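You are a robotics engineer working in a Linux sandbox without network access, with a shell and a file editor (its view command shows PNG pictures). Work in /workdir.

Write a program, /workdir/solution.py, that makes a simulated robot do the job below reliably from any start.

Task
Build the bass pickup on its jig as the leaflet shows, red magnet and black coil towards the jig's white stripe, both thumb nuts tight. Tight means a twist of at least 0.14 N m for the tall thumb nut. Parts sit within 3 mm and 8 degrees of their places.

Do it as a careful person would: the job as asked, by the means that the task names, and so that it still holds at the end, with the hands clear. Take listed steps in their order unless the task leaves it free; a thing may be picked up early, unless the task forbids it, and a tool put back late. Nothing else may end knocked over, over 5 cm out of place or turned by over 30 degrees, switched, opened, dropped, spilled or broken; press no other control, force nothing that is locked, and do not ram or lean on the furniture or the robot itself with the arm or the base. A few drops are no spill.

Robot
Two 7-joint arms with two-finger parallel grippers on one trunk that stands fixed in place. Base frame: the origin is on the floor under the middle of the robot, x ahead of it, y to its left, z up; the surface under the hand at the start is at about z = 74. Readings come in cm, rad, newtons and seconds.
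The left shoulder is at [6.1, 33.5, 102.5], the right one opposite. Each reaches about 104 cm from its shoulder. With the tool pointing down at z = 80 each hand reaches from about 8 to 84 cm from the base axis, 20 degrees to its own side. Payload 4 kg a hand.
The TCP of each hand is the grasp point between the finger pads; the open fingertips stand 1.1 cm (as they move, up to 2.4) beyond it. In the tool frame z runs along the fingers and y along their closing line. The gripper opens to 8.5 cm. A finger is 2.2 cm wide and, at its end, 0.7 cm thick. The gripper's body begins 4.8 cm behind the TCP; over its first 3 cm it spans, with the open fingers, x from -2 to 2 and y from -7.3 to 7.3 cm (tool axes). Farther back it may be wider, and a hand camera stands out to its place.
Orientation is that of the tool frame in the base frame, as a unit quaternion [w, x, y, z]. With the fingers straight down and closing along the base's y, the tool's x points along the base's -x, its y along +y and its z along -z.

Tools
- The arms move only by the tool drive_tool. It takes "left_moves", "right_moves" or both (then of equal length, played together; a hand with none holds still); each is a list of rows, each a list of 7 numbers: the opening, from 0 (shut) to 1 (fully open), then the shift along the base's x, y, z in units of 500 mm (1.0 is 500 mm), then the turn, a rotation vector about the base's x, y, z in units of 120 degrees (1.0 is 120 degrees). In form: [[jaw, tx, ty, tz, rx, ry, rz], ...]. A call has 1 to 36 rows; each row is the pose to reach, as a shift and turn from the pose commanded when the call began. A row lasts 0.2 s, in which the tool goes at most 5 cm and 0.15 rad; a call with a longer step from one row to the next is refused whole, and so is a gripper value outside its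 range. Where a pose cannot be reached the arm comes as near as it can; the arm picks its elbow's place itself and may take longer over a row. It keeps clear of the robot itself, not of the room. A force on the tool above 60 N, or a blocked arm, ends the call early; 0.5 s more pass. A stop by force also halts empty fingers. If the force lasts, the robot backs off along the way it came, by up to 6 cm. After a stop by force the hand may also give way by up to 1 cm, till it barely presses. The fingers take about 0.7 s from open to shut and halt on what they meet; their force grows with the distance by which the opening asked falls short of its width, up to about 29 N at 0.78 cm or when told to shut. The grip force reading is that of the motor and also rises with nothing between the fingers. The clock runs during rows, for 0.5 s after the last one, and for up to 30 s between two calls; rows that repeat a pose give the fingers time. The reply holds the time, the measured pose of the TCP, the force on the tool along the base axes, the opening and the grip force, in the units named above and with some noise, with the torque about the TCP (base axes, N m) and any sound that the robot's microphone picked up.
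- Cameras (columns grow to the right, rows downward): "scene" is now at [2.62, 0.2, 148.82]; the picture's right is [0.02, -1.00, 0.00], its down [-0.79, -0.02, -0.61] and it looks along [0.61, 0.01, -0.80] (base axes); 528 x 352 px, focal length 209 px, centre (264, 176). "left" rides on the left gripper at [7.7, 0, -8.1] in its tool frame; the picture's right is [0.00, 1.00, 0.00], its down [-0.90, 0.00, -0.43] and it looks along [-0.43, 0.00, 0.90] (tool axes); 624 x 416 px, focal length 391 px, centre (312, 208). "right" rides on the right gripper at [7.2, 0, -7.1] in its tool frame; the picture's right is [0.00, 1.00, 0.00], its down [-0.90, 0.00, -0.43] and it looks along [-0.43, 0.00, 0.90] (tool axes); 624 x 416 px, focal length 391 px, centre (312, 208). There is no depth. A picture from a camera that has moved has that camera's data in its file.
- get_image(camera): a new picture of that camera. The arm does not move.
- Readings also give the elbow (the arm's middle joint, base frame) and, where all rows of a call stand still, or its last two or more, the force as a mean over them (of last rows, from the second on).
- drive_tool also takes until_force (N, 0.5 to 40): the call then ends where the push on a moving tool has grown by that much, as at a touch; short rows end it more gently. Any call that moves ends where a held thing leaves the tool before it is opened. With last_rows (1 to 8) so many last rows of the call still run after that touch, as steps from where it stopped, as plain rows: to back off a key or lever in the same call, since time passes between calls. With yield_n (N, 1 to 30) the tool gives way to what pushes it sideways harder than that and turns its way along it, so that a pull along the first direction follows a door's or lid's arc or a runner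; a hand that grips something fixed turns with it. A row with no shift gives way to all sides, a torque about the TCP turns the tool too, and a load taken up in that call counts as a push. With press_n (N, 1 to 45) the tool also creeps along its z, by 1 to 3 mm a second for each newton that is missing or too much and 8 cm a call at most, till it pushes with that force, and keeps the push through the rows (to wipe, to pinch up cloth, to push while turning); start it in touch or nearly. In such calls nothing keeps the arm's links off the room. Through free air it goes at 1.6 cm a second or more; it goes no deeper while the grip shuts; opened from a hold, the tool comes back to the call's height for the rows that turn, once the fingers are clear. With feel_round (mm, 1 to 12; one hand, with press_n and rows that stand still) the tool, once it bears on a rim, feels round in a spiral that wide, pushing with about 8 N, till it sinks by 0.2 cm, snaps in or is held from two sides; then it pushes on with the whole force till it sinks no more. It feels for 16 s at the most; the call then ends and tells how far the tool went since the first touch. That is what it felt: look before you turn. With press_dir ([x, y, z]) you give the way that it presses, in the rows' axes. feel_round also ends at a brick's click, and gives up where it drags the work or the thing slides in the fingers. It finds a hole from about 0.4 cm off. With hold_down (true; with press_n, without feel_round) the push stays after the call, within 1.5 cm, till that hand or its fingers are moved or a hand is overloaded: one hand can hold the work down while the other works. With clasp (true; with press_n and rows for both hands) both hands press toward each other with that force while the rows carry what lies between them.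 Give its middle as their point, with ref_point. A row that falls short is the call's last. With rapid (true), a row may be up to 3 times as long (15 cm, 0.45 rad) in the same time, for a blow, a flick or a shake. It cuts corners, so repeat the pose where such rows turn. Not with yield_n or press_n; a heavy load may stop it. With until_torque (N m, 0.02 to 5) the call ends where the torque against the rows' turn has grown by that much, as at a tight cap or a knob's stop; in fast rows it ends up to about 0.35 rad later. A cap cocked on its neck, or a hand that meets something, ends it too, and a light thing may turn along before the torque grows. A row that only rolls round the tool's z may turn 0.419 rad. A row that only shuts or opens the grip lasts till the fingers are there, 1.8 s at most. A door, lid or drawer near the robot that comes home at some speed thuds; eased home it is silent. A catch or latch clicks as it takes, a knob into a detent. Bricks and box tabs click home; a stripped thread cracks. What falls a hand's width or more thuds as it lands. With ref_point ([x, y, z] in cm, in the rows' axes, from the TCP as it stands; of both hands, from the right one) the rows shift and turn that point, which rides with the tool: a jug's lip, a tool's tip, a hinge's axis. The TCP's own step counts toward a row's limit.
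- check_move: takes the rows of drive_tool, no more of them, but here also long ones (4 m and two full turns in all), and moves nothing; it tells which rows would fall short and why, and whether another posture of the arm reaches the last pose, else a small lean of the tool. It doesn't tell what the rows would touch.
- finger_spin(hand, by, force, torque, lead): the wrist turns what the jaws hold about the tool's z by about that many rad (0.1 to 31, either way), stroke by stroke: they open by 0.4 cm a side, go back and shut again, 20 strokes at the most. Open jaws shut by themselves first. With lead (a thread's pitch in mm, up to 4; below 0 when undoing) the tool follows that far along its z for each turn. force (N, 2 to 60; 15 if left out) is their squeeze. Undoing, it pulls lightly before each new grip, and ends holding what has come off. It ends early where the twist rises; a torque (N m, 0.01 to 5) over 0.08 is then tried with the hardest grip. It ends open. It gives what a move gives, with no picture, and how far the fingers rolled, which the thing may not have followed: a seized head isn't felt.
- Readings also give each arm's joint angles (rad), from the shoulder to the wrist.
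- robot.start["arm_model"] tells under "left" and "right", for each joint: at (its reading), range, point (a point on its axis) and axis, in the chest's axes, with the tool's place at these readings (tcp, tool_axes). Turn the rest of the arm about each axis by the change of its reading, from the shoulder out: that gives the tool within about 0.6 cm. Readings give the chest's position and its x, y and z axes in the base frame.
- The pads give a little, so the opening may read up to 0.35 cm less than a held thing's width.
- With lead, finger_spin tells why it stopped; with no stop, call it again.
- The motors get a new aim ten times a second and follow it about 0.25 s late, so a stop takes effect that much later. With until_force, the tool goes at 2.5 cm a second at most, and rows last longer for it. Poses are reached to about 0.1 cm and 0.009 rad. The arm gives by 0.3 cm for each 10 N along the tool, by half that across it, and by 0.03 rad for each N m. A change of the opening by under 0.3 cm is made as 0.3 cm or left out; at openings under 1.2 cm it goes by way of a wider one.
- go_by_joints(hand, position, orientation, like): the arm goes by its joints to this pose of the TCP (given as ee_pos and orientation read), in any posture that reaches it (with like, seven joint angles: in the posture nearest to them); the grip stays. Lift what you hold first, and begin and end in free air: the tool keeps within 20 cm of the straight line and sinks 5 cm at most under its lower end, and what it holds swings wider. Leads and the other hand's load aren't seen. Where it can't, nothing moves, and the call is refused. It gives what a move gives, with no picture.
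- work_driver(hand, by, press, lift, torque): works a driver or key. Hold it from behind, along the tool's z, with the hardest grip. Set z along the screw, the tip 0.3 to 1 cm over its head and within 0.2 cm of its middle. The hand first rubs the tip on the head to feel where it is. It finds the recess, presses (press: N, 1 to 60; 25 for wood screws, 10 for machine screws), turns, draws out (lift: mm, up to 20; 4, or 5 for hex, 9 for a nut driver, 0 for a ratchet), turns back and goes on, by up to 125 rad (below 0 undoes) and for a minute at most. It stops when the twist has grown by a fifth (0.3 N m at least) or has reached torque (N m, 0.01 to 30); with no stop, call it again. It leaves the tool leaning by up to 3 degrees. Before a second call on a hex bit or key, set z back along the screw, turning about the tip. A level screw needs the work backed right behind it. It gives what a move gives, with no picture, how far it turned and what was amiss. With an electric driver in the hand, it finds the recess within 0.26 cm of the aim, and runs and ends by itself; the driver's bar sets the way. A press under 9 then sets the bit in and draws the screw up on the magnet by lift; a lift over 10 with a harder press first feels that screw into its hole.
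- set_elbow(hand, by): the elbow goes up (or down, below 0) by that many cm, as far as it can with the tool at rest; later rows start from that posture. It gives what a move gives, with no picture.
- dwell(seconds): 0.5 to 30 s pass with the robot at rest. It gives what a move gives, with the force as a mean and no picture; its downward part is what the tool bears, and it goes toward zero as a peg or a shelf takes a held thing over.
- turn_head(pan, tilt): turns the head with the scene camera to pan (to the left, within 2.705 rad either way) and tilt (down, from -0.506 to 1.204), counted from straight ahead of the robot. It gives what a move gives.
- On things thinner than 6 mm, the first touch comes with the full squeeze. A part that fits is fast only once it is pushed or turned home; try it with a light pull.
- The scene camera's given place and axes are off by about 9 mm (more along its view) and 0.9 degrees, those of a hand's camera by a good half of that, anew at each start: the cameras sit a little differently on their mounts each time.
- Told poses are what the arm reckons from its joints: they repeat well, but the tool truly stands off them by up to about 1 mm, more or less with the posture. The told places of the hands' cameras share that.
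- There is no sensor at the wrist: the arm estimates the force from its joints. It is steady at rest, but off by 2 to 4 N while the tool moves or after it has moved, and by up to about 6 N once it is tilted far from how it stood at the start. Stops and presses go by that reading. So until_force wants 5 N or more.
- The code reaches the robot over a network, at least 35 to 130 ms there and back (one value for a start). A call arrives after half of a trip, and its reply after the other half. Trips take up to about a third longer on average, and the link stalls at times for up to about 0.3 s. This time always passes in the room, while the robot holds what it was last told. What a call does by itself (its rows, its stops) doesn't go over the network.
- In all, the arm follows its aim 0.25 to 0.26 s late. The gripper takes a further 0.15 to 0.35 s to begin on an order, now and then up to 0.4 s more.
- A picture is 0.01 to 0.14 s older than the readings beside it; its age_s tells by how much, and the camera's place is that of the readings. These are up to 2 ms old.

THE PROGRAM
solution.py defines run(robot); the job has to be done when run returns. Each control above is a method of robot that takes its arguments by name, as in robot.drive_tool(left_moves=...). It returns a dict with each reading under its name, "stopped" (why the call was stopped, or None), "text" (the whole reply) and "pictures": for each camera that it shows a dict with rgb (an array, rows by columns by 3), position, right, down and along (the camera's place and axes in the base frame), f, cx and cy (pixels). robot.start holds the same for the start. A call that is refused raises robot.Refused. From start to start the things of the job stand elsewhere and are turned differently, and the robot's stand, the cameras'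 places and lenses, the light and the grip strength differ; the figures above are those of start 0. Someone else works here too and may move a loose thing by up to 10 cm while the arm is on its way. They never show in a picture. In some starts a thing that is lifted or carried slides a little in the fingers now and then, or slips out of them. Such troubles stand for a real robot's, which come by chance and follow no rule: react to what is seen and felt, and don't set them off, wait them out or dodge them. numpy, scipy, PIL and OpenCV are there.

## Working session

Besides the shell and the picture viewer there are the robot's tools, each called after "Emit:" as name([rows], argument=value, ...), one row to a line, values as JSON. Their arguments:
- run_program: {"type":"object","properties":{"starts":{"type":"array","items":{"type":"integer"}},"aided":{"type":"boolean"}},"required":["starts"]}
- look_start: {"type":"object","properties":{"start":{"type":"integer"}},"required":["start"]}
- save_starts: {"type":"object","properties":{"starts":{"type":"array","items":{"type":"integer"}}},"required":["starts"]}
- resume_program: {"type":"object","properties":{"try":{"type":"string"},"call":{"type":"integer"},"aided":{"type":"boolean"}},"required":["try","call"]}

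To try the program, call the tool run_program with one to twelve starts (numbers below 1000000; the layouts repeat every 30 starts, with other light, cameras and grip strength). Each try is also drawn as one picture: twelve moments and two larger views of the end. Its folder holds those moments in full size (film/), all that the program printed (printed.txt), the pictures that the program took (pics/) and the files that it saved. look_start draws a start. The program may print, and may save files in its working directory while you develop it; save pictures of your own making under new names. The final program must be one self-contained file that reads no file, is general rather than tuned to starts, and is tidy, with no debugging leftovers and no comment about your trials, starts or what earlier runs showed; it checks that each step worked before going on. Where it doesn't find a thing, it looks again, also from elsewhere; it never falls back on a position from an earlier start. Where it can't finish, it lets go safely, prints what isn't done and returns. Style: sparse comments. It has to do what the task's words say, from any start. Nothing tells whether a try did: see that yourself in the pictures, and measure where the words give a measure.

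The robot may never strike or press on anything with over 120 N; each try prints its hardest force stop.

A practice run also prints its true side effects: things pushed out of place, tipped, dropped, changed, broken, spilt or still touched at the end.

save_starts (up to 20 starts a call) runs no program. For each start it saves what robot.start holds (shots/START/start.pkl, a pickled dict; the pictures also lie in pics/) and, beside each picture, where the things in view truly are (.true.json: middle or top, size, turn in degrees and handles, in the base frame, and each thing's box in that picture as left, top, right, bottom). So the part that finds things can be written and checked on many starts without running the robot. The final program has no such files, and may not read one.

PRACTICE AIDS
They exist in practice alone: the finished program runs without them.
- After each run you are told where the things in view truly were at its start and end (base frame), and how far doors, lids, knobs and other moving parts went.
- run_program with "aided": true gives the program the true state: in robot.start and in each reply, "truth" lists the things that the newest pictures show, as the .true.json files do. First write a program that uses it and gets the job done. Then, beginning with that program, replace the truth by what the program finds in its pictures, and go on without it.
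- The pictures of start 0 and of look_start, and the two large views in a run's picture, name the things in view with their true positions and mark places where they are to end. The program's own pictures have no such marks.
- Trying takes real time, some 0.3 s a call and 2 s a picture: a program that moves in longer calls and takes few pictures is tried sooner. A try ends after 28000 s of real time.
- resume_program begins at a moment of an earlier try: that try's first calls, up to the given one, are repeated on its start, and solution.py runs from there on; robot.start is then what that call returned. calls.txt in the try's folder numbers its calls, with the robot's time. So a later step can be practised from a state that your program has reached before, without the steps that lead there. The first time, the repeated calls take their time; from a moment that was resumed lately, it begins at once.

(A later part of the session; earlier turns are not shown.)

```bash
cd /workdir; wc dev/p*.py; cat dev/build.sh
```

```text
   218   1050   8119 dev/p1_geom.py
   151    942   7454 dev/p2_fit.py
   136    684   4799 dev/p3_models.py
   237   1395  11747 dev/p4_hand.py
   177   1271   9542 dev/p5_kinds.py
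   151    943   8053 dev/p6_find.py
   458   2788  24411 dev/p7_plan.py
   546   3214  30190 dev/p8_job.py
  2074  12287 104315 total
#!/bin/bash
cd /workdir/dev
cat p1_geom.py p2_fit.py p3_models.py p4_hand.py p5_kinds.py p6_find.py p7_plan.py p8_job.py "$@" > ../solution.py
cd ..; python3 -c "import solution" && rm -rf __pycache__
```

```bash
cd /workdir; cat dev/p1_geom.py dev/p2_fit.py dev/p3_models.py
```

```text
"""Builds the bass pickup on its jig. Lengths are in cm, poses are 4 x 4 matrices."""
import bisect
import collections
import contextlib
import functools
import itertools
import re

import cv2
import numpy as np
from scipy import fft, ndimage, optimize
from scipy.spatial.transform import Rotation

X, Y, Z = np.eye(3)
SIDES = ("left", "right")


def log(*words, **more):
    pass


# ---------------------------------------------------------------- geometry

def unit(v):
    v = np.asarray(v, float)
    return v / (np.linalg.norm(v, axis=-1, keepdims=True) + 1e-12)


def turn(vector):
    return cv2.Rodrigues(np.asarray(vector, float))[0]


def turn_of(rotation):
    return Rotation.from_matrix(rotation[:3, :3]).as_rotvec()


def pose(position=(0, 0, 0), rotation=None):
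    t = np.eye(4)
    t[:3, 3] = position
    if rotation is not None:
        t[:3, :3] = rotation
    return t


def flat(x, y, z, yaw=0.0):
    return pose((x, y, z), turn(yaw * Z))


def inv(t):
    return pose(-t[:3, :3].T @ t[:3, 3], t[:3, :3].T)


def apply(t, points):
    return np.asarray(points, float) @ t[:3, :3].T + t[:3, 3]


def shifted(t, by):
    return pose(t[:3, 3] + by, t[:3, :3])


def nudged(t, step):
    """The pose moved by step[:3] and turned about its own origin by step[3:]."""
    return pose(t[:3, 3] + step[:3], turn(step[3:]) @ t[:3, :3])


def difference(a, b):
    """The step that takes b to a."""
    return np.r_[a[:3, 3] - b[:3, 3], turn_of(a[:3, :3] @ b[:3, :3].T)]


def yaw_of(t):
    return np.arctan2(t[1, 0], t[0, 0])


def wrap(angle, period=2 * np.pi):
    return (angle + period / 2) % period - period / 2


def angle_between(a, b):
    return np.arccos(np.clip(unit(a) @ unit(b), -1, 1))


def frame(z_axis, x_hint):
    z = unit(z_axis)
    y = unit(np.cross(z, x_hint))
    return np.column_stack([np.cross(y, z), y, z])


def spread(length, step):
    count = max(1, int(length / step + 0.513))
    return (np.arange(count) + 0.5) / count


def outline(length, width, radius, step):
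    """Points round a rectangle with rounded corners, and their tangents."""
    points, tangents = [], []
    half = np.array([length / 2 - radius, width / 2 - radius, 0])
    for k, sign in enumerate([(1, 1, 0), (-1, 1, 0), (-1, -1, 0), (1, -1, 0)]):
        corner = half * sign
        if radius > 0.1:
            for a in (k + spread(max(radius * np.pi / 2, 2 * step), step)) * np.pi / 2:
                points.append(corner + radius * np.array([np.cos(a), np.sin(a), 0]))
                tangents.append([-np.sin(a), np.cos(a), 0])
        out, along = (Y, -X, -Y, X)[k], (-X, -Y, X, Y)[k]
        run = 2 * half[k % 2]
        if run > 0.05:
            for s in spread(run, step):
                points.append(corner + radius * out + s * run * along)
                tangents.append(along)
    return np.array(points), np.array(tangents, float)


class Shape:
    """A rigid thing: the edges that a camera sees, and convex solids."""

    def __init__(self, step=0.3):
        self.step = step
        self.points, self.tangents = np.zeros((0, 3)), np.zeros((0, 3))
        self.rods = []
        self.solids = []

    def edge(self, points, tangents):
        self.points = np.vstack([self.points, points])
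        self.tangents = np.vstack([self.tangents, np.broadcast_to(tangents, np.shape(points))])
        return self

    def line(self, a, b):
        a, b = np.array(a, float), np.array(b, float)
        return self.edge(a + spread(np.linalg.norm(b - a), self.step)[:, None] * (b - a), unit(b - a))

    def rim(self, length, width, radius, z, at=(0, 0)):
        points, tangents = outline(length, width, radius, self.step * (0.6 if length < 2.5 else 1))
        return self.edge(points + (*at, z), tangents)

    def ring(self, diameter, z, at=(0, 0)):
        return self.rim(diameter, diameter, diameter / 2, z, at)

    def solid(self, length, width, radius, low, high, at=(0, 0)):
        a = np.arange(0, 16, 1 if radius > 0.3 else 2 if radius > 0.1 else 4) * np.pi / 8
        normals = np.column_stack([np.cos(a), np.sin(a), 0 * a])
        reach = np.abs(normals) @ (length / 2 - radius, width / 2 - radius, 0) + radius + normals @ (*at, 0)
        centre = np.array([*at, (low + high) / 2])
        self.solids.append((np.vstack([normals, Z, -Z]), np.r_[reach, high, -low], centre,
                            np.linalg.norm([length, width, high - low]) / 2))
        return self

    def block(self, length, width, radius, low, high, at=(0, 0)):
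        self.solid(length, width, radius, low, high, at)
        self.rim(length, width, radius, low, at).rim(length, width, radius, high, at)
        if radius <= 0.1 and high - low > 0.5:
            for sx, sy in itertools.product((-0.5, 0.5), repeat=2):
                x, y = at[0] + sx * length, at[1] + sy * width
                self.line((x, y, low), (x, y, high))
        return self

    def rod(self, diameter, low, high, at=(0, 0)):
        heights = low + (high - low) * spread(high - low, self.step * 0.6)
        self.rods.append((flat(*at, 0), diameter / 2, heights))
        return self.solid(diameter, diameter, diameter / 2, low, high, at)

    def add(self, other, t, edges=True):
        r = t[:3, :3]
        if edges:
            self.edge(apply(t, other.points), other.tangents @ r.T)
            self.rods += [(t @ place, radius, heights) for place, radius, heights in other.rods]
        self.solids += [(n @ r.T, d + n @ r.T @ t[:3, 3], apply(t, c), size) for n, d, c, size in other.solids]
        return self

    def grown(self, by):
        s = Shape()
        s.solids = [(normals, reach + by, centre, size + max(by, 0)) for normals, reach, centre, size in self.solids]
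        return s

    def edges(self, eye):
        """Edge points and tangents, with the outlines that rods have from this eye."""
        points, tangents = [self.points], [self.tangents]
        for place, radius, heights in self.rods:
            e = apply(inv(place), eye)
            half = np.arccos(min(1.0, radius / (np.hypot(e[0], e[1]) + 1e-9)))
            for a in np.arctan2(e[1], e[0]) + np.array([-half, half]):
                points.append(apply(place, heights[:, None] * Z + radius * np.array([np.cos(a), np.sin(a), 0])))
                tangents.append(np.tile(place[:3, 2], (len(heights), 1)))
        return np.vstack(points), np.vstack(tangents)

    def hides(self, points, eye, grow=-0.025):
        """Which of the points lie behind a solid, seen from the eye."""
        hidden = np.zeros(len(points), bool)
        rays = eye - points
        ways = unit(rays)
        for normals, reach, centre, size in self.solids:
            near = np.flatnonzero(np.linalg.norm(np.cross(ways, eye - centre), axis=1) < size + abs(grow))
            if not len(near):
                continue
            room, rate = reach + grow - points[near] @ normals.T, rays[near] @ normals.T
            s = room / np.where(np.abs(rate) < 1e-9, 1e-9, rate)
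            enter = np.where(rate <= -1e-9, s, 0).max(1).clip(0)
            leave = np.where(rate > -1e-9, s, 1).min(1).clip(None, 1)
            hidden[near] |= enter < leave
        return hidden

    def heights(self, points, floor):
        """The top of the solids over each point, or the floor."""
        best = np.full(len(points), float(floor))
        for normals, reach, _, _ in self.solids:
            room, up = reach - points[:, :2] @ normals[:, :2].T, normals[:, 2] > 1e-3
            top = (room[:, up] / normals[up, 2]).min(1)
            best = np.where((top[:, None] * normals[:, 2] < room + 0.005).all(1), np.maximum(best, top), best)
        return best

    def distance(self, points, within=3.0):
        """How far each point is from the solids, below 0 inside them."""
        best = np.full(len(points), within)
        middle = points.mean(0)
        radius = np.linalg.norm(points - middle, axis=1).max()
        for normals, reach, centre, size in self.solids:
            if np.linalg.norm(centre - middle) < radius + size + within:
                best = np.minimum(best, (points @ normals.T - reach).max(1))
        return best


# ---------------------------------------------------------------- fitting shapes to pictures

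class View:
    """One picture of a hand's camera. The camera's mount belongs to the hand and is refined there."""

    def __init__(self, hand, picture, tool, gap):
        self.hand, self.tool, self.gap = hand, tool, gap
        self.rgb = np.ascontiguousarray(picture["rgb"])
        self.f, self.centre = picture["f"], np.array([picture["cx"], picture["cy"]]) - 0.5
        self.size = np.array(self.rgb.shape[1::-1])
        self.fingers = fingers(gap)
        self._slopes = self._open = None
        sample = self.rgb[:300:4, ::4].reshape(-1, 3) + 1.0
        self.greys = sample[(np.abs(np.log(sample[:, 0] / sample[:, 2])) < 0.26) & (np.abs(sample[:, 1] - 125) < 80)]
        self.light = np.median(self.greys[:, 1]) if len(self.greys) > 500 else 150.0

    @property
    def camera(self):
        return self.tool @ self.hand.mount

    def pixels(self, points):
        c = apply(inv(self.camera), points)
        return self.f * c[..., :2] / np.maximum(c[..., 2:], 0.1) + self.centre

    def rays(self, pixels):
        p = (np.asarray(pixels, float) - self.centre) / self.f
        return np.concatenate([p, np.ones_like(p[..., :1])], -1) @ self.camera[:3, :3].T

    def on_plane(self, pixels, z):
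        eye, rays = self.camera[:3, 3], self.rays(pixels)
        return eye + rays * (z - eye[2]) / np.minimum(rays[..., 2:], -1e-3)

    def shows(self, points, margin=4, grow=0.08):
        uv = self.pixels(points)
        inside = ((uv > margin) & (uv < self.size - 1 - margin)).all(1)
        local, eye = apply(inv(self.tool), points), self.hand.mount[:3, 3]
        return inside & ~self.fingers.hides(local, eye, grow)

    def redraw(self, points, blur=0.0):
        """The colours at a grid of points, and as a fourth channel whether they are in sight."""
        if self._open is None:
            self._open = np.full(self.rgb.shape[:2], 255, np.uint8)
            for length, width, low, high, at in finger_boxes(self.gap):
                corners = itertools.product(at[0] + np.array([-0.5, 0.5]) * (length + 0.2),
                                            at[1] + np.array([-0.5, 0.5]) * (width + 0.2), (low, high + 0.1))
                hull = cv2.convexHull(self.pixels(apply(self.tool, list(corners))).astype(np.int32))
                cv2.fillConvexPoly(self._open, hull, 0)
        image = np.dstack([self.rgb, self._open]).astype(np.float32)
        if blur > 0.3:
            image = cv2.GaussianBlur(image, (0, 0), blur)
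        return cv2.remap(image, self.pixels(points).astype(np.float32), None, cv2.INTER_LINEAR)

    def tones(self, rgb):
        """Brightness, redness and yellowness against the table."""
        level = np.log((rgb[..., :3] + 3) / (self.hand.grey + 3))
        return rgb[..., 1] / self.light, level[..., 0] - level[..., 1], level[..., 1] - level[..., 2]

    def slopes(self):
        if self._slopes is None:
            image = cv2.GaussianBlur(self.rgb.astype(np.float32), (0, 0), 0.6)
            light = cv2.GaussianBlur(image.max(2), (0, 0), 3)[..., None] + 40
            self._slopes = [(cv2.Scharr(image, -1, *d) / (32 * light)).astype(np.float16) for d in ((1, 0), (0, 1))]
        return self._slopes

    def profile(self, uv, normal, reach):
        """The strength of edges that cross each normal, at whole pixels within reach."""
        steps = np.arange(-reach - 1, reach + 2)
        at = uv[:, None] + steps[:, None] * normal[:, None]
        low = np.maximum(at.min((0, 1)).astype(int) - 1, 0)
        high = np.maximum(at.max((0, 1)).astype(int) + 3, low + 2)
        at = (at - low).astype(np.float32)
        gx, gy = (cv2.remap(g[low[1]:high[1], low[0]:high[0]].astype(np.float32), at, None, cv2.INTER_LINEAR)
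                  for g in self.slopes())
        nx, ny = normal[:, 0, None, None], normal[:, 1, None, None]
        across, along = np.linalg.norm(gx * nx + gy * ny, axis=2), np.linalg.norm(gy * nx - gx * ny, axis=2)
        return across, along


def edge_samples(view, shape, t, screen=None):
    """The visible edge points of a shape at pose t, and their normals in the picture."""
    eye = view.camera[:3, 3]
    local_eye = apply(inv(t), eye)
    local, tangents = shape.edges(local_eye)
    points = apply(t, local)
    uv = view.pixels(points)
    run = (view.pixels(points + 0.01 * tangents @ t[:3, :3].T) - uv) * np.linalg.norm(points - eye, axis=1)[:, None]
    front = ~shape.hides(local, local_eye) & (np.linalg.norm(run, axis=1) > 0.002 * view.f)
    keep = front & view.shows(points)
    if screen is not None and keep.any():
        keep[keep] = ~screen.hides(points[keep], eye, 0.03)
    normal = unit(run[keep])[:, ::-1] * (1, -1)
    return points[keep], uv[keep], normal, keep.sum() / max(front.sum(), 1)


def match_edges(view, uv, normal, sigma):
    """For each sample the offset to its likely edge, and the belief that it has one."""
    reach = int(np.ceil(2.5 * sigma + 1))
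    across, along = view.profile(uv, normal, reach)
    a, b, c = across[:, :-2], across[:, 1:-1], across[:, 2:]
    peak = (b > a) & (b >= c)
    offset = np.arange(-reach, reach + 1) + np.where(peak, 0.5 * (a - c) / np.minimum(a - 2 * b + c, -1e-9), 0)
    strength = np.maximum(b - 1.2 * along[:, 1:-1] - 0.008, 0) * peak
    weight = strength / (strength + 0.03) * np.exp(-0.5 * (offset / sigma) ** 2)
    total = weight.sum(1)
    return (weight * offset).sum(1) / (total + 1e-9), total / (total + 0.15), weight.max(1)


def pixel_gradient(view, points, normal):
    """How each sample moves along its normal, in pixels, as its point moves in the room."""
    camera = view.camera
    c = apply(inv(camera), points)
    g = np.column_stack([normal, -(normal * c[:, :2]).sum(1) / c[:, 2]]) * view.f / c[:, 2:]
    return g @ camera[:3, :3].T


class Fit:
    def __init__(self, t, score, seen, covariance):
        self.pose, self.score, self.seen, self.covariance = t, score, seen, covariance


COARSE, MEDIUM, FINE = (9, 7, 5, 4, 3, 2, 1.5, 1, 1, 0.8), (4, 3, 2, 1.5, 1, 1, 0.8), (2, 1.5, 1, 0.8, 0.8)
LEVEL = (0.5, 0.5, 0.005, 0.0005, 0.0005, 0.05)


def fit(shape, start, views, doubt, sigmas=MEDIUM, screen=None, prior=None):
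    """Moves a shape till its edges lie on those of the views.

    doubt holds the six standard deviations of the prior pose (or is its 6 x 6 covariance).
    """
    t, prior = start, start if prior is None else prior
    stiffness = np.linalg.inv(doubt) if np.ndim(doubt) == 2 else np.diag(1 / np.square(doubt))
    for sigma in (*sigmas, None):
        h, g = stiffness.copy(), stiffness @ difference(prior, t)
        quality, seen = [], 0.0
        for view in views:
            points, uv, normal, share = edge_samples(view, shape, t, screen)
            if len(points) < 4:
                continue
            offset, belief, best = match_edges(view, uv, normal, sigma or 1.0)
            gradient = pixel_gradient(view, points, normal)
            jacobian = np.hstack([gradient, np.cross(points - t[:3, 3], gradient)])
            weight = belief / (0.8 + 0.5 * (sigma or 1.0)) ** 2
            h += jacobian.T @ (jacobian * weight[:, None])
            g += jacobian.T @ (weight * offset)
            quality.append(best)
            seen += share
        if sigma:
            t = nudged(t, np.linalg.solve(h, g))
    return Fit(t, np.concatenate(quality).mean() if quality else 0.0, seen, np.linalg.inv(h))


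# ---------------------------------------------------------------- the things

TABLE = 74.0
JIG_HEIGHT, PLATE_THICKNESS, BOARD = 1.2, 0.15, 0.8
BOLT, STUD, POST, ROW, PITCH = 9.7, 6.4, 4.3, 1.15, 1.9
STUD_HEIGHT, POST_HEIGHT, COIL_SEAT, THREAD_START, THREAD_END = 1.87, 3.2, 1.15, 0.88, 0.36
THREAD_PITCH = 0.08
FULL_GAP, RELEASE = 8.5, 0.4
LEAFLET_WIDTH, LEAFLET_LEAN = 42.0, 0.45


def make_jig():
    """Origin in the middle of the top, the stripe on the side of -y."""
    s = Shape().solid(17, 8, 0, -JIG_HEIGHT, 0).rim(16.9, 7.98, 0, -0.01)
    for y, z in ((-2.72, 0.02), (-4.01, 0.02), (-4.01, -0.86)):
        s.line((-8.05, y, z), (8.05, y, z))
    for k in (-1, 1):
        s.line((k * 8.05, -4.01, 0.02), (k * 8.05, -2.72, 0.02))
        s.rod(0.5, 0, STUD_HEIGHT - 0.3, (k * STUD, 0)).ring(0.31, STUD_HEIGHT, (k * STUD, 0))
        s.solid(2.4, 2.32, 0, -JIG_HEIGHT, -0.8, (k * 9.45, 0)).rim(2.4, 2.32, 0, -0.8, (k * 9.45, 0))
        s.ring(0.87, -0.5, (k * BOLT, 0))
    return s


def make_plate():
    s = Shape().solid(14.4, 5, 0.6, 0, PLATE_THICKNESS).rim(14.4, 5, 0.6, PLATE_THICKNESS)
    for k in (-1, 1):
        s.ring(0.6, PLATE_THICKNESS, (k * STUD, 0))
        for row in (-ROW, ROW):
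            s.rod(0.38, PLATE_THICKNESS, POST_HEIGHT - 0.2, (k * POST, row))
    return s


def make_coil():
    s = Shape().solid(9.8, 2.15, 0.95, 0, 1.4).rim(9.8, 2.15, 0.95, 1.4).rim(9.8, 2.15, 0.95, 0.04)
    for k in (-1, 1):
        s.ring(0.42, 1.4, (k * POST, 0))
    for k in range(4):
        s.ring(0.96, 1.4, ((k - 1.5) * PITCH, 0))
    return s


def make_cover():
    s = Shape().block(10.58, 5, 0, 0, 3.28)
    for k in (-1, 1):
        s.solid(2.1, 1.8, 0.25, 0, 0.18, (k * 6.1, 0)).rim(2.1, 1.8, 0.25, 0.18, (k * 6.1, 0))
        s.ring(0.68, 0.18, (k * STUD, 0))
        for j in range(4):
            s.ring(1.1, 3.28, ((j - 1.5) * PITCH, k * ROW))
    return s


def make_pole():
    return Shape().rod(0.94, 0.08, 2.32).solid(0.8, 0.8, 0.4, 0, 2.4).ring(0.85, 2.4).ring(0.85, 0)


def make_nut():
    s = Shape().rod(0.92, 0, 3.48).rod(1.96, 3.48, 4.58)
    return s.ring(1.9, 4.58).ring(1.9, 3.48).ring(0.9, 0).ring(0.9, 1.82)


def make_magnet():
    return Shape().block(7.4, 1.08, 0, 0, 1.0)


def make_pole_board():
    s = Shape(0.6).solid(17, 23, 0, 0, BOARD).rim(17, 23, 0, BOARD)
    s.solid(16, 7.2, 0, BOARD, 1.7, (0, -7.1)).rim(16, 7.2, 0, 1.7, (0, -7.1))
    for k, y in itertools.product(range(-2, 3), (-5.2, -9.0)):
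        s.ring(1.1, 1.7, (3.2 * k, y))
    return s


def make_cover_board():
    s = Shape(0.6).solid(19, 24, 0, 0, BOARD).rim(19, 24, 0, BOARD)
    for x in (-3.55, 3.55):
        s.solid(0.8, 6, 0, BOARD, 1.5, (x, 1.65)).rim(0.8, 6, 0, 1.5, (x, 1.65))
    return s


def make_valve():
    return Shape(0.5).block(6, 6, 0, 0, 2.1).rod(3.2, 2.1, 9.3)


def tip(gap):
    """How far the fingertips stand beyond the TCP."""
    return 2.43 - 0.095 * (gap / 2 - 0.5) ** 2


def finger_boxes(gap):
    """Length, width, low, high and middle of the boxes that make up the fingers, in the tool's frame."""
    end, boxes = tip(gap), []
    for k in (-1, 1):
        boxes += [(2.2, 0.7, end - 3.8, end, (0, k * (gap / 2 + 0.35))),
                  (1.6, 0.6, end - 3.8, end - 0.6, (0, k * (gap / 2 + 1.0))),
                  (3.0, 1.5, end - 7, end - 3.5, (0, k * (gap / 2 + 0.7))),
                  (3.2, 2.2, end - 7, end - 4.1, (0, k * (gap / 2 + 2.3)))]
    return boxes


BODY_BOXES = [(4, 14.6, -8.5, -4.8, (0, 0)), (7.8, 8.4, -10.5, -8.2, (0, 0)), (7.8, 7.8, -21, -10.2, (0, 0)),
              (9.4, 9.4, -34, -21, (0, 0)), (2.4, 4.2, -12, -8.2, (-4.4, 0)), (6.8, 4.6, -12.5, -7.6, (7.0, 0)),
              (5, 10, -17.2, -13.5, (6, 0))]


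def boxes_shape(boxes):
    s = Shape()
    for length, width, low, high, at in boxes:
        s.solid(length, width, 0, low, high, at)
    return s


def fingers(gap):
    return boxes_shape(finger_boxes(gap))


def boxes_skin(boxes, step):
    """Points on the faces of boxes."""
    skin = []
    for length, width, low, high, at in boxes:
        size = np.array([length, width, high - low])
        axes = [np.linspace(-0.5, 0.5, int(np.ceil(s / step)) + 1) for s in size]
        grid = np.stack(np.meshgrid(*axes), -1).reshape(-1, 3)
        skin.append(grid[np.abs(grid).max(1) > 0.499] * size + (*at, (low + high) / 2))
    return np.vstack(skin)


@functools.lru_cache(maxsize=None)
def hand_skin(gap):
    """Points on the hand, and the room that each of them wants."""
    boxes = finger_boxes(gap)
    parts = [(boxes_skin(boxes[0:2] + boxes[4:6], 0.35), 0.0), (boxes_skin(boxes[2:4] + boxes[6:8], 0.8), 0.4),
             (boxes_skin(BODY_BOXES, 1.4), 0.7)]
    return np.vstack([points for points, _ in parts]), np.concatenate([np.full(len(p), room) for p, room in parts])
```

```bash
cd /workdir; cat dev/p4_hand.py dev/p5_kinds.py
```

```text
# ---------------------------------------------------------------- arms

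class Trouble(Exception):
    """A step did not work out."""


LENS = np.array([7.7, 0, -8.05])
HOME_TURN = np.diag([-1.0, 1.0, -1.0])


def upright(position, yaw, lean=0.0):
    """A tool pose with the fingers down and the camera looking along yaw; lean tips the fingers that way."""
    return pose(position, turn(yaw * Z) @ turn(-lean * Y) @ HOME_TURN)


def between(a, b, shift=3.5, angle=0.13, way=None):
    """Poses from a (left out) to b. way is the turn about the vertical that is to be part of it."""
    if way is None:
        way = 0.0
    rest = turn_of(b[:3, :3] @ (turn(way * Z) @ a[:3, :3]).T)
    line = b[:3, 3] - a[:3, 3]
    count = int(max(1, np.ceil(np.linalg.norm(line) / shift), np.ceil((abs(way) + np.linalg.norm(rest)) / angle)))
    own = (turn(way * Z) @ a[:3, :3]).T @ rest
    return [pose(a[:3, 3] + s * line, turn(s * way * Z) @ a[:3, :3] @ turn(s * own))
            for s in np.arange(1, count + 1) / count]


class Arm:
    """The kinematics of one arm."""

    def __init__(self, model, chest):
        self.rest = np.array(model["at"])
        self.limits = np.array(model["range"])
        self.points = apply(chest, model["point"])
        self.axes = unit(np.array(model["axis"]) @ chest[:3, :3].T)
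        tool = Rotation.from_matrix(np.array(model["tool_axes"]).T).as_matrix()
        self.tool = chest @ pose(model["tcp"], tool)
        self.shoulder, self.wrist = self.points[1], apply(inv(self.tool), self.points[5])
        self.span = np.linalg.norm(np.diff(self.points[[1, 3, 5]], axis=0), axis=1).sum()

    def forward(self, q):
        """The tool's pose, its Jacobian and a point on each joint."""
        r, p = np.eye(3), np.zeros(3)
        points, axes = np.empty((7, 3)), np.empty((7, 3))
        for i in range(7):
            points[i], axes[i] = r @ self.points[i] + p, r @ self.axes[i]
            r = r @ turn(self.axes[i] * (q[i] - self.rest[i]))
            p = points[i] - r @ self.points[i]
        t = pose(p, r) @ self.tool
        return t, np.vstack([np.cross(axes, t[:3, 3] - points).T / 30, axes.T]), points

    def reach(self, target, q, free=slice(None), rounds=25):
        q = np.array(q, float)
        for _ in range(rounds):
            t, jacobian, _ = self.forward(q)
            error = np.r_[(target[:3, 3] - t[:3, 3]) / 30, cv2.Rodrigues(target[:3, :3] @ t[:3, :3].T)[0].ravel()]
            if np.abs(error).max() < 2e-3:
                return q
            j = jacobian[:, free]
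            step = j.T @ np.linalg.solve(j @ j.T + 1e-3 * np.eye(6), error)
            q[free] += step * min(1, 0.7 / np.abs(step).max())
        return None

    def margin(self, q):
        """How far the joints are from their stops and from a stretched elbow or wrist."""
        return min((q - self.limits[:, 0]).min(), (self.limits[:, 1] - q).min(), abs(q[5]) - 0.1, q[3] - 0.15)

    def posture(self, target):
        """Joint angles for a tool pose with the elbow high, and their cost; None if out of reach."""
        if np.linalg.norm(apply(target, self.wrist) - self.shoulder) > self.span:
            return None
        q = self.rest.copy()
        q[[1, 2, 3, 4, 5]] = 0.7, 0, 1.4, 0, 1.0
        arm, aim = self.forward(q)[0][:3, 3] - self.points[0], target[:3, 3] - self.points[0]
        q[0] += self.axes[0, 2] * wrap(np.arctan2(aim[1], aim[0]) - np.arctan2(arm[1], arm[0]))
        t, jacobian, _ = self.forward(q)
        own = t[:3, :3].T @ target[:3, :3]
        q[6] += np.sign(jacobian[3:, 6] @ t[:3, 2]) * np.arctan2(own[1, 0] - own[0, 1], own[0, 0] + own[1, 1])
        best = None
        for swivel in (0, 0.5, -0.5, 1.0, -1.0):
            if best is not None and best[1] <= 0.5 * swivel ** 2:
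                break
            q[2] = swivel
            found = self.reach(target, q, [0, 1, 3, 4, 5, 6])
            if found is None:
                if swivel == 0 and np.linalg.norm(aim) > 70:
                    break
                continue
            if swivel == 0:
                q = found.copy()
            if found[5] < 0:
                found[[4, 5, 6]] = found[4] + np.pi, -found[5], found[6] + np.pi
            found = wrap(found)
            margin = self.margin(found)
            cost = 0.5 * swivel ** 2 + 12 * max(0, 0.45 - margin) ** 2
            if margin > 0.1 and found[1] > -0.3 and abs(found[4]) < 2.3 and (best is None or cost < best[1]):
                best = found, cost
        return best

    def follow(self, q, path):
        """The joint angles at the end of a path; None if it cannot be followed."""
        least = min(0.02, self.margin(q) - 0.03)
        for t in path:
            q = self.reach(t, q, rounds=8)
            if q is None or self.margin(q) < least:
                return None
        return q


class Hand:
    def __init__(self, robot, side):
        self.robot, self.side = robot, side
        self.sign = 1 if side == "left" else -1
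        start = robot.start
        self.arm = Arm(start["arm_model"][side], pose(start["chest position"], np.array(start["chest axes"]).T))
        self.reading = {}
        self.note(start)
        self.told_turn = self.tool[:3, :3].T @ self.camera_turn(start["pictures"][side])
        self.nominal = pose(LENS, self.told_turn)
        self.mount = self.nominal.copy()
        self.jaw, self.load = 1.0, None
        self.grey = np.full(3, 150.0)

    @staticmethod
    def camera_turn(picture):
        return Rotation.from_matrix(np.column_stack([picture[k] for k in ("right", "down", "along")])).as_matrix()

    def note(self, reply):
        self.reading.update({k[len(self.side) + 1:]: v for k, v in reply.items() if k.startswith(self.side + "_")})
        w, x, y, z = self.reading["orientation"]
        self.tool = pose(self.reading["ee_pos"], Rotation.from_quat([x, y, z, w]).as_matrix())
        self.joints, self.gap = np.array(self.reading["joint angles"]), self.reading["finger_gap"]
        self.stopped, self.text = reply.get("stopped"), reply.get("text", "")

    def drive(self, path, gap=None, rest=0, **options):
        """Follows the poses and stays at the last for some rows. False if the move was cut short."""
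        if gap is not None:
            self.jaw = float(np.clip(gap / FULL_GAP, 0, 1))
        origin, path = self.tool, list(path) + [path[-1]] * rest
        while path:
            steps = []
            while path and len(steps) < 36 and np.linalg.norm(difference(path[0], origin)[3:]) < 2.9:
                last = path.pop(0)
                steps.append(difference(last, origin))
            rows = [[self.jaw, *(s[:3] / 50).tolist(), *(s[3:] / np.radians(120)).tolist()] for s in steps]
            self.note(self.robot.drive_tool(**{self.side + "_moves": rows}, **options))
            if self.stopped:
                return False
            origin = last
        return True

    def move(self, target, gap=None, rest=2, shift=3.5, **options):
        return self.drive(between(self.tool, target, shift), gap, rest, **options)

    def grip(self, gap):
        self.drive([self.tool], gap)

    def near(self, target, shift=0.4, angle=0.04):
        error = difference(target, self.tool)
        return np.linalg.norm(error[:3]) < shift and np.linalg.norm(error[3:]) < angle

    def swing(self, target, joints):
        x, y, z, w = Rotation.from_matrix(target[:3, :3]).as_quat().tolist()
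        try:
            self.note(self.robot.go_by_joints(hand=self.side, position=target[:3, 3].tolist(),
                                              orientation=[w, x, y, z], like=joints.tolist()))
        except self.robot.Refused as refusal:
            raise Trouble(f"the {self.side} arm cannot change its posture: {refusal}") from None

    def paths(self, target, free):
        """The lowest free path up, across and down, for either way of turning."""
        quaternion = Rotation.from_matrix(target[:3, :3] @ self.tool[:3, :3].T).as_quat()
        way = wrap(2 * np.arctan2(quaternion[2], quaternion[3]))
        for angle in (way, way - np.sign(way) * 2 * np.pi):
            for lift in (None, 0, 1.5, 3, 5, 8, 12):
                height = 0 if lift is None else max(self.tool[2, 3], target[2, 3]) + lift
                up, over = (shifted(t, max(0, height - t[2, 3]) * Z) for t in (self.tool, target))
                if all(free(t) for t in [up] + between(up, over, 1.8, 0.15, angle)):
                    rise = between(self.tool, up, 2.5) if up[2, 3] > self.tool[2, 3] + 0.1 else []
                    sink = between(over, target, 2.0) if over[2, 3] > target[2, 3] + 0.1 else []
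                    yield rise + between(up, over, 3.5 if self.load is None else 1.5, way=angle) + sink
                    break

    def glide(self, target, free, gap, posture, leeway):
        """Goes to a pose if a free path leaves the arm near the given posture. False if it is not there afterwards."""
        for path in self.paths(target, free):
            joints = self.arm.follow(self.joints, path)
            if joints is not None and np.abs(joints - posture).max() < leeway:
                self.carry(path, gap)
                return self.near(target, 0.5, 0.05)
        return False

    def travel(self, target, free, gap=None):
        """Takes the tool to a pose through the poses that count as free, if need be by way of a clear place."""
        goal = self.arm.posture(target)
        if goal is None:
            raise Trouble(f"the {self.side} arm cannot reach {target[:3, 3].round()}")
        if self.glide(target, free, gap, goal[0], 1.5):
            return
        log("via clearing", self.side, self.load is not None, self.stopped, difference(target, self.tool))
        middle = (self.tool[:3, 3] + target[:3, 3]) / 2
        clearing = np.array([np.clip(middle[0], 42, 52), np.clip(middle[1], -25 if self.sign < 0 else -5, 12), TABLE + 12])
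        back = pose(clearing, self.tool[:3, :3])
        high = shifted(self.tool, max(4, TABLE + 19 - self.tool[2, 3]) * Z)
        self.carry(next(self.paths(back, free), None) or between(self.tool, high, 2.0) + between(high, back, 2.0), gap)
        if self.glide(target, free, gap, goal[0], 1.5):
            return
        turned = pose(clearing + 7 * Z, target[:3, :3])
        posture = self.arm.posture(turned)
        if posture is not None and not self.glide(turned, free, gap, posture[0], 0.5):
            self.carry(between(self.tool, pose(turned[:3, 3], self.tool[:3, :3]), 1.5), gap)
            log("swing")
            self.swing(turned, posture[0])
        if not self.glide(target, free, gap, goal[0], np.inf):
            raise Trouble(f"the {self.side} arm finds no way to {target[:3, 3].round()}")

    def holding(self):
        return self.load is not None and self.gap > max(self.load.width - 0.45, self.load.width / 2)

    def carry(self, path, gap=None, **options):
        self.drive(path, gap, rest=2, **options)
        if self.load is not None and not self.holding():
            log("slip", self.stopped, self.gap, self.tool[:3, 3])
            raise Trouble(f"the {self.load.thing.kind.name} slipped out of the fingers")

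    def look(self):
        picture = self.robot.get_image(camera=self.side)["pictures"][self.side]
        tool = pose(self.tool[:3, 3], self.camera_turn(picture) @ self.told_turn.T)
        return View(self, picture, tool, self.gap)

    def aimed(self, point, distance, yaw, slant):
        """The tool pose from which the camera sees a point in mid-picture, looking along yaw and slant off plumb."""
        lean = slant - np.arccos(self.nominal[2, 2])
        camera = upright((0, 0, 0), yaw, lean) @ self.nominal
        return upright(point - distance * camera[:3, 2] - camera[:3, 3], yaw, lean)


# ---------------------------------------------------------------- how the parts lie and are held

class Hold:
    """A tool pose in the frame of a lie. It leans about the fingers' closing line and rolls across it."""

    def __init__(self, width, level, low, at, lean, yaw, roll, cost):
        self.width, self.lean, self.cost = width, lean, cost
        tool = upright((0, 0, 0), 0, lean)
        pad = apply(tool, np.mgrid[-1.1:1.11:0.1, 0:1, 0:3.75:0.1].reshape(3, -1).T * (1, 1, -1) + tip(width) * Z)
        rise = low - pad[:, 2].min() - level
        touching = pad[np.argsort(np.abs(pad[:, 2] + rise))[:12]]
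        tool = shifted(tool, (-touching[:, 0].mean(), 0, rise))
        self.tool = flat(*at, level, yaw) @ pose(rotation=turn(roll * X)) @ tool


def holds(width, level, lows, alongs, leans=(0, 10, -10, 20, -20, 30, -30), yaws=(0,), across=0.0, rolls=(0,), cost=0.0):
    """Holds that press at the height level, with the fingertips down to one of the lows; the first are preferred."""
    found = []
    for (rank, low), along, lean, yaw, roll in itertools.product(enumerate(lows), alongs, leans, yaws, rolls):
        own = 0.6 * rank + 0.25 * abs(abs(along) - abs(alongs[0])) + 0.05 * abs(abs(lean) - abs(leans[0]))
        found.append(Hold(width, level, low, (along, across), *np.radians([lean, yaw, roll]), cost + own))
    return sorted(found, key=lambda hold: hold.cost)


def presses(gap, top, alongs=(0,)):
    """Poses with both fingertips on top of a part, to slide it."""
    return holds(gap, top, (top,), alongs, (0, 15, -15, 28, -28), (90,))


class Lie:
    """A way in which a part rests, in a level frame on its support. rest is the upright part's pose in it.

    Its holds serve to fit it, the turning ones to stand it up, the spare ones only to lay it elsewhere.
    """

    def __init__(self, shape, spins, top, fitting=(), spare=(), sliding=(), turning=(), rest=np.eye(4), rolls=False):
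        self.shape = Shape().add(shape, rest)
        self.twins = [flat(0, 0, 0, 2 * np.pi * k / spins) for k in range(spins)]
        self.holds, self.spare_holds, self.presses, self.turning_holds = list(fitting), list(spare), list(sliding), list(turning)
        self.top, self.rest, self.rolls = top, rest, rolls
        self.outline, tangents = self.shape.edges(1000 * Z)
        self.radius = np.linalg.norm(self.outline[:, :2], axis=1).max()
        seen = ~self.shape.hides(self.outline, 1000 * Z) & (np.abs(tangents[:, 2]) < 0.7)
        seen &= np.abs(self.outline[:, 2] - top) < 0.7
        self.plan, self.plan_normals = self.outline[seen], np.arctan2(tangents[seen, 0], -tangents[seen, 1])
        across = np.arange(-9, 9.1, 0.15 if self.radius < 4 else 0.4)
        grid = np.stack(np.meshgrid(across, across, [top - 0.1]), -1).reshape(-1, 3)
        depth = -self.shape.distance(grid)
        self.face = grid[depth > 0.6 * min(depth.max(), 0.4)] + 0.1 * Z
        self.sole = self.face * (1, 1, 0)
        self.sole[:, 2] = -Shape().add(self.shape, np.diag([1, 1, -1, 1])).heights(self.face, -top)
        self.core = (self.face + self.sole) / 2
        self.middle = np.average(self.face, 0, top - self.sole[:, 2] + 0.01)


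class Kind:
    """entry is the height over its seat at which a part first meets the work; drop, from how high it may be let go.

    colour tests the brightness, redness and yellowness of its face against those of the table.
    """

    def __init__(self, name, colour, lies, count=1, entry=0.0, drop=0.0, falls_home=0.0):
        self.name, self.colour, self.lies, self.upright = name, colour, lies, lies[0]
        self.count, self.entry, self.drop, self.falls_home = count, entry, drop, falls_home


class Thing:
    def __init__(self, kind, lie, t, score=1.0):
        self.kind, self.lie, self.pose, self.score = kind, lie, t, score
        self.seat = None

    @property
    def position(self):
        return self.pose[:3, 3]

    @property
    def outline(self):
        return apply(self.pose, self.lie.outline)


class Seat:
    """The place of one part in the work."""

    def __init__(self, kind, base, t):
        self.kind, self.base, self.pose = kind, base, t
        self.thing, self.tries = None, 0

    @property
    def position(self):
        return self.pose[:3, 3]

    def fill(self, thing, t):
        self.thing, thing.seat = thing, self
        thing.lie, thing.pose = self.kind.upright, flat(*t[:2, 3], self.position[2], yaw_of(t))

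    def goals(self):
        ways = 8 if self.kind is NUT else 2
        return [(0.0, self.pose @ flat(0, 0, 0, 2 * np.pi * k / ways)) for k in range(ways)]


def wooden(light, red, yellow):
    return (red > 0.06) & (red < 0.34) & (yellow > 0.1) & (yellow < 0.5)


def covered(light, red, yellow):
    rough = cv2.morphologyEx(np.log(light + 0.1), cv2.MORPH_GRADIENT, np.ones((5, 5))) > 0.22
    return rough | (np.abs(light - 0.84) > 0.49) | (np.abs(red) > 0.12) | (np.abs(yellow) > 0.13)


def brassy(light, red, yellow):
    return (yellow > 0.38) & (red < 0.5) & (yellow > 1.6 * red)


def neutral(red, yellow):
    return (np.abs(red) < 0.16) & (np.abs(yellow) < 0.16)


def dark(light, red, yellow):
    return neutral(red, yellow) & (light < 1.3)


ALONG, STEEP, FEW = (0, 1.2, -1.2, 2.4, -2.4), (40, -40, 50, -50), (0, 20, -20)
POST_HOLDS = [hold for side in (1, -1) for way, cost in ((15, 0), (35, 0.5), (-5, 0.5))
              for hold in holds(0.38, 1.9, (0.6, 1.2), (POST,), (0, 10, -10, 20, -20), (side * way + 90, side * way - 90),
                                side * ROW, cost=cost)]
END_HOLDS = holds(7.4, 0.7, (0.2, 0.5), (0,), yaws=(90,), cost=1.5)
PLATE_LIES = [Lie(make_plate(), 2, 0.15, POST_HOLDS, sliding=presses(3, 0.4))]
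MAGNET_LIES = [
    Lie(make_magnet(), 2, 1.0, holds(1.08, 0.8, (0.4, 0.2, 0.55), ALONG),
        END_HOLDS + holds(1.08, 0.7, (0.2,), ALONG, STEEP, cost=2), presses(3, 1.0)),
    Lie(make_magnet(), 2, 1.08, holds(1.0, 0.8, (0.4, 0.2, 0.55), ALONG), END_HOLDS, presses(3, 1.08),
        holds(7.4, 0.6, (0.12,), (0,), (-50, -54), (-90,), -0.45), pose((0, 0.5, 0.54), turn(np.pi / 2 * X)))]
COIL_LIES = [
    Lie(make_coil(), 2, 1.4, holds(2.15, 1.1, (0.5, 0.8), ALONG),
        holds(2.15, 0.9, (0.3,), ALONG, STEEP, cost=2) + holds(2.3, 0.9, (0.6,), (0, 2, -2), FEW, rolls=(11, -11), cost=2.5),
        presses(3, 1.4, (0, 1.9, -1.9)))]
COVER_LIES = [
    Lie(make_cover(), 2, 3.28, holds(5.0, 2.4, (1.2, 2.0), ALONG),
        holds(5.2, 2.2, (1.4,), (0, 2, -2), FEW, rolls=(10, -10), cost=2.5), presses(3, 3.28))]
POLE_LIES = [
    Lie(make_pole(), 24, 2.4, holds(0.94, 2.1, (1.5,), (0,), (0, 10, -10, 20, -20)), holds(0.94, 1.9, (1.2,), (0,), (30, 40), cost=1.5)),
    Lie(make_pole(), 2, 0.6, holds(0.94, 0.47, (0.12,), (0, 0.6, -0.6)),
        holds(2.4, 0.47, (0.15, 0.35), (0,), yaws=(90,), cost=1.0) + holds(0.94, 0.47, (0.12,), (0, 0.6, -0.6), STEEP, cost=2),
        presses(0, 0.94), holds(0.94, 0.47, (0.1,), (0.55,), (-48, -52)), pose((-1.2, 0, 0.47), turn(np.pi / 2 * Y)), True)]
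NUT_LIES = [
    Lie(make_nut(), 24, 4.58, holds(1.96, 4.1, (3.5,), (0,), (0,)), holds(1.96, 4.0, (3.2,), (0,), (15, 30), cost=1.0)),
    Lie(make_nut(), 1, 0.9, holds(1.96, 1.05, (0.25, 0.6), (1.7, 2.3), yaws=(0, 180)),
        holds(1.96, 1.05, (0.25,), (1.7,), STEEP, (0, 180), cost=2)
        + holds(1.96, 1.05, (0.6,), (1.7,), (0, 20, -20, 35, -35), (0, 180), rolls=(15, -15), cost=1.5)
        + holds(0.92, 0.62, (0.15,), (-1.1, -1.8), yaws=(0, 180), cost=2)
        + holds(4.58, 0.8, (0.62,), (0,), yaws=(90,), rolls=(-8.5,), cost=1.5)
        + holds(4.58, 0.8, (0.62,), (0,), yaws=(-90,), rolls=(8.5,), cost=1.5),
        holds(0, 2.05, (2.05,), (1.5,), (0, 20, 35), range(0, 360, 45)),
        holds(1.96, 1.05, (0.2,), (1.7,), (-44, -50, -38)), pose((-2.3, 0, 0.455), turn(1.422 * Y)), True)]

JIG = Kind("jig", lambda light, red, yellow: red > 0.12, [Lie(make_jig(), 1, 0.0)])
TRAY = Kind("board", wooden, [Lie(make_pole_board(), 1, BOARD), Lie(make_cover_board(), 1, BOARD)], 2)
PLATE = Kind("base plate", lambda light, red, yellow: brassy(light, red, yellow) | (light > 1.4), PLATE_LIES,
             entry=STUD_HEIGHT, drop=0.3, falls_home=0.6)
RED = Kind("red magnet", lambda light, red, yellow: (red > 0.47) & (yellow < 0.25), MAGNET_LIES, entry=0.3, drop=0.45)
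BLUE = Kind("blue magnet", lambda light, red, yellow: (red < -0.12) & (yellow < -0.2), MAGNET_LIES, entry=0.3, drop=0.45)
BLACK = Kind("black coil", dark, COIL_LIES, entry=POST_HEIGHT - COIL_SEAT, drop=1.3, falls_home=1.2)
CREAM = Kind("cream coil", lambda light, red, yellow: (light > 1.3) & (yellow < 0.35), COIL_LIES, entry=BLACK.entry, drop=1.3, falls_home=1.2)
POLE = Kind("pole piece", lambda light, red, yellow: neutral(red, yellow) & (light > 0.85), POLE_LIES, 8, 1.4, 0.7, 0.8)
COVER = Kind("cover", dark, COVER_LIES, entry=2.4, drop=0.3, falls_home=0.55)
NUT = Kind("thumb nut", brassy, NUT_LIES, 2, STUD_HEIGHT - THREAD_START, 0.2, 0.3)
PARTS = (PLATE, COVER, BLACK, CREAM, RED, BLUE, NUT, POLE)

# Each part in the leaflet's order, the thing that takes it, and its place on the jig.
LEAFLET = [(PLATE, JIG, (0, 0, 0)),
           (RED, PLATE, (0, -ROW, PLATE_THICKNESS)), (BLUE, PLATE, (0, ROW, PLATE_THICKNESS)),
           (BLACK, PLATE, (0, -ROW, COIL_SEAT)), (CREAM, PLATE, (0, ROW, COIL_SEAT)),
           *((POLE, coil, ((k - 1.5) * PITCH, y, COIL_SEAT)) for coil, y in ((CREAM, ROW), (BLACK, -ROW)) for k in range(4)),
           (COVER, JIG, (0, 0, PLATE_THICKNESS)),
           (NUT, JIG, (-STUD, 0, THREAD_START)), (NUT, JIG, (STUD, 0, THREAD_START))]
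```

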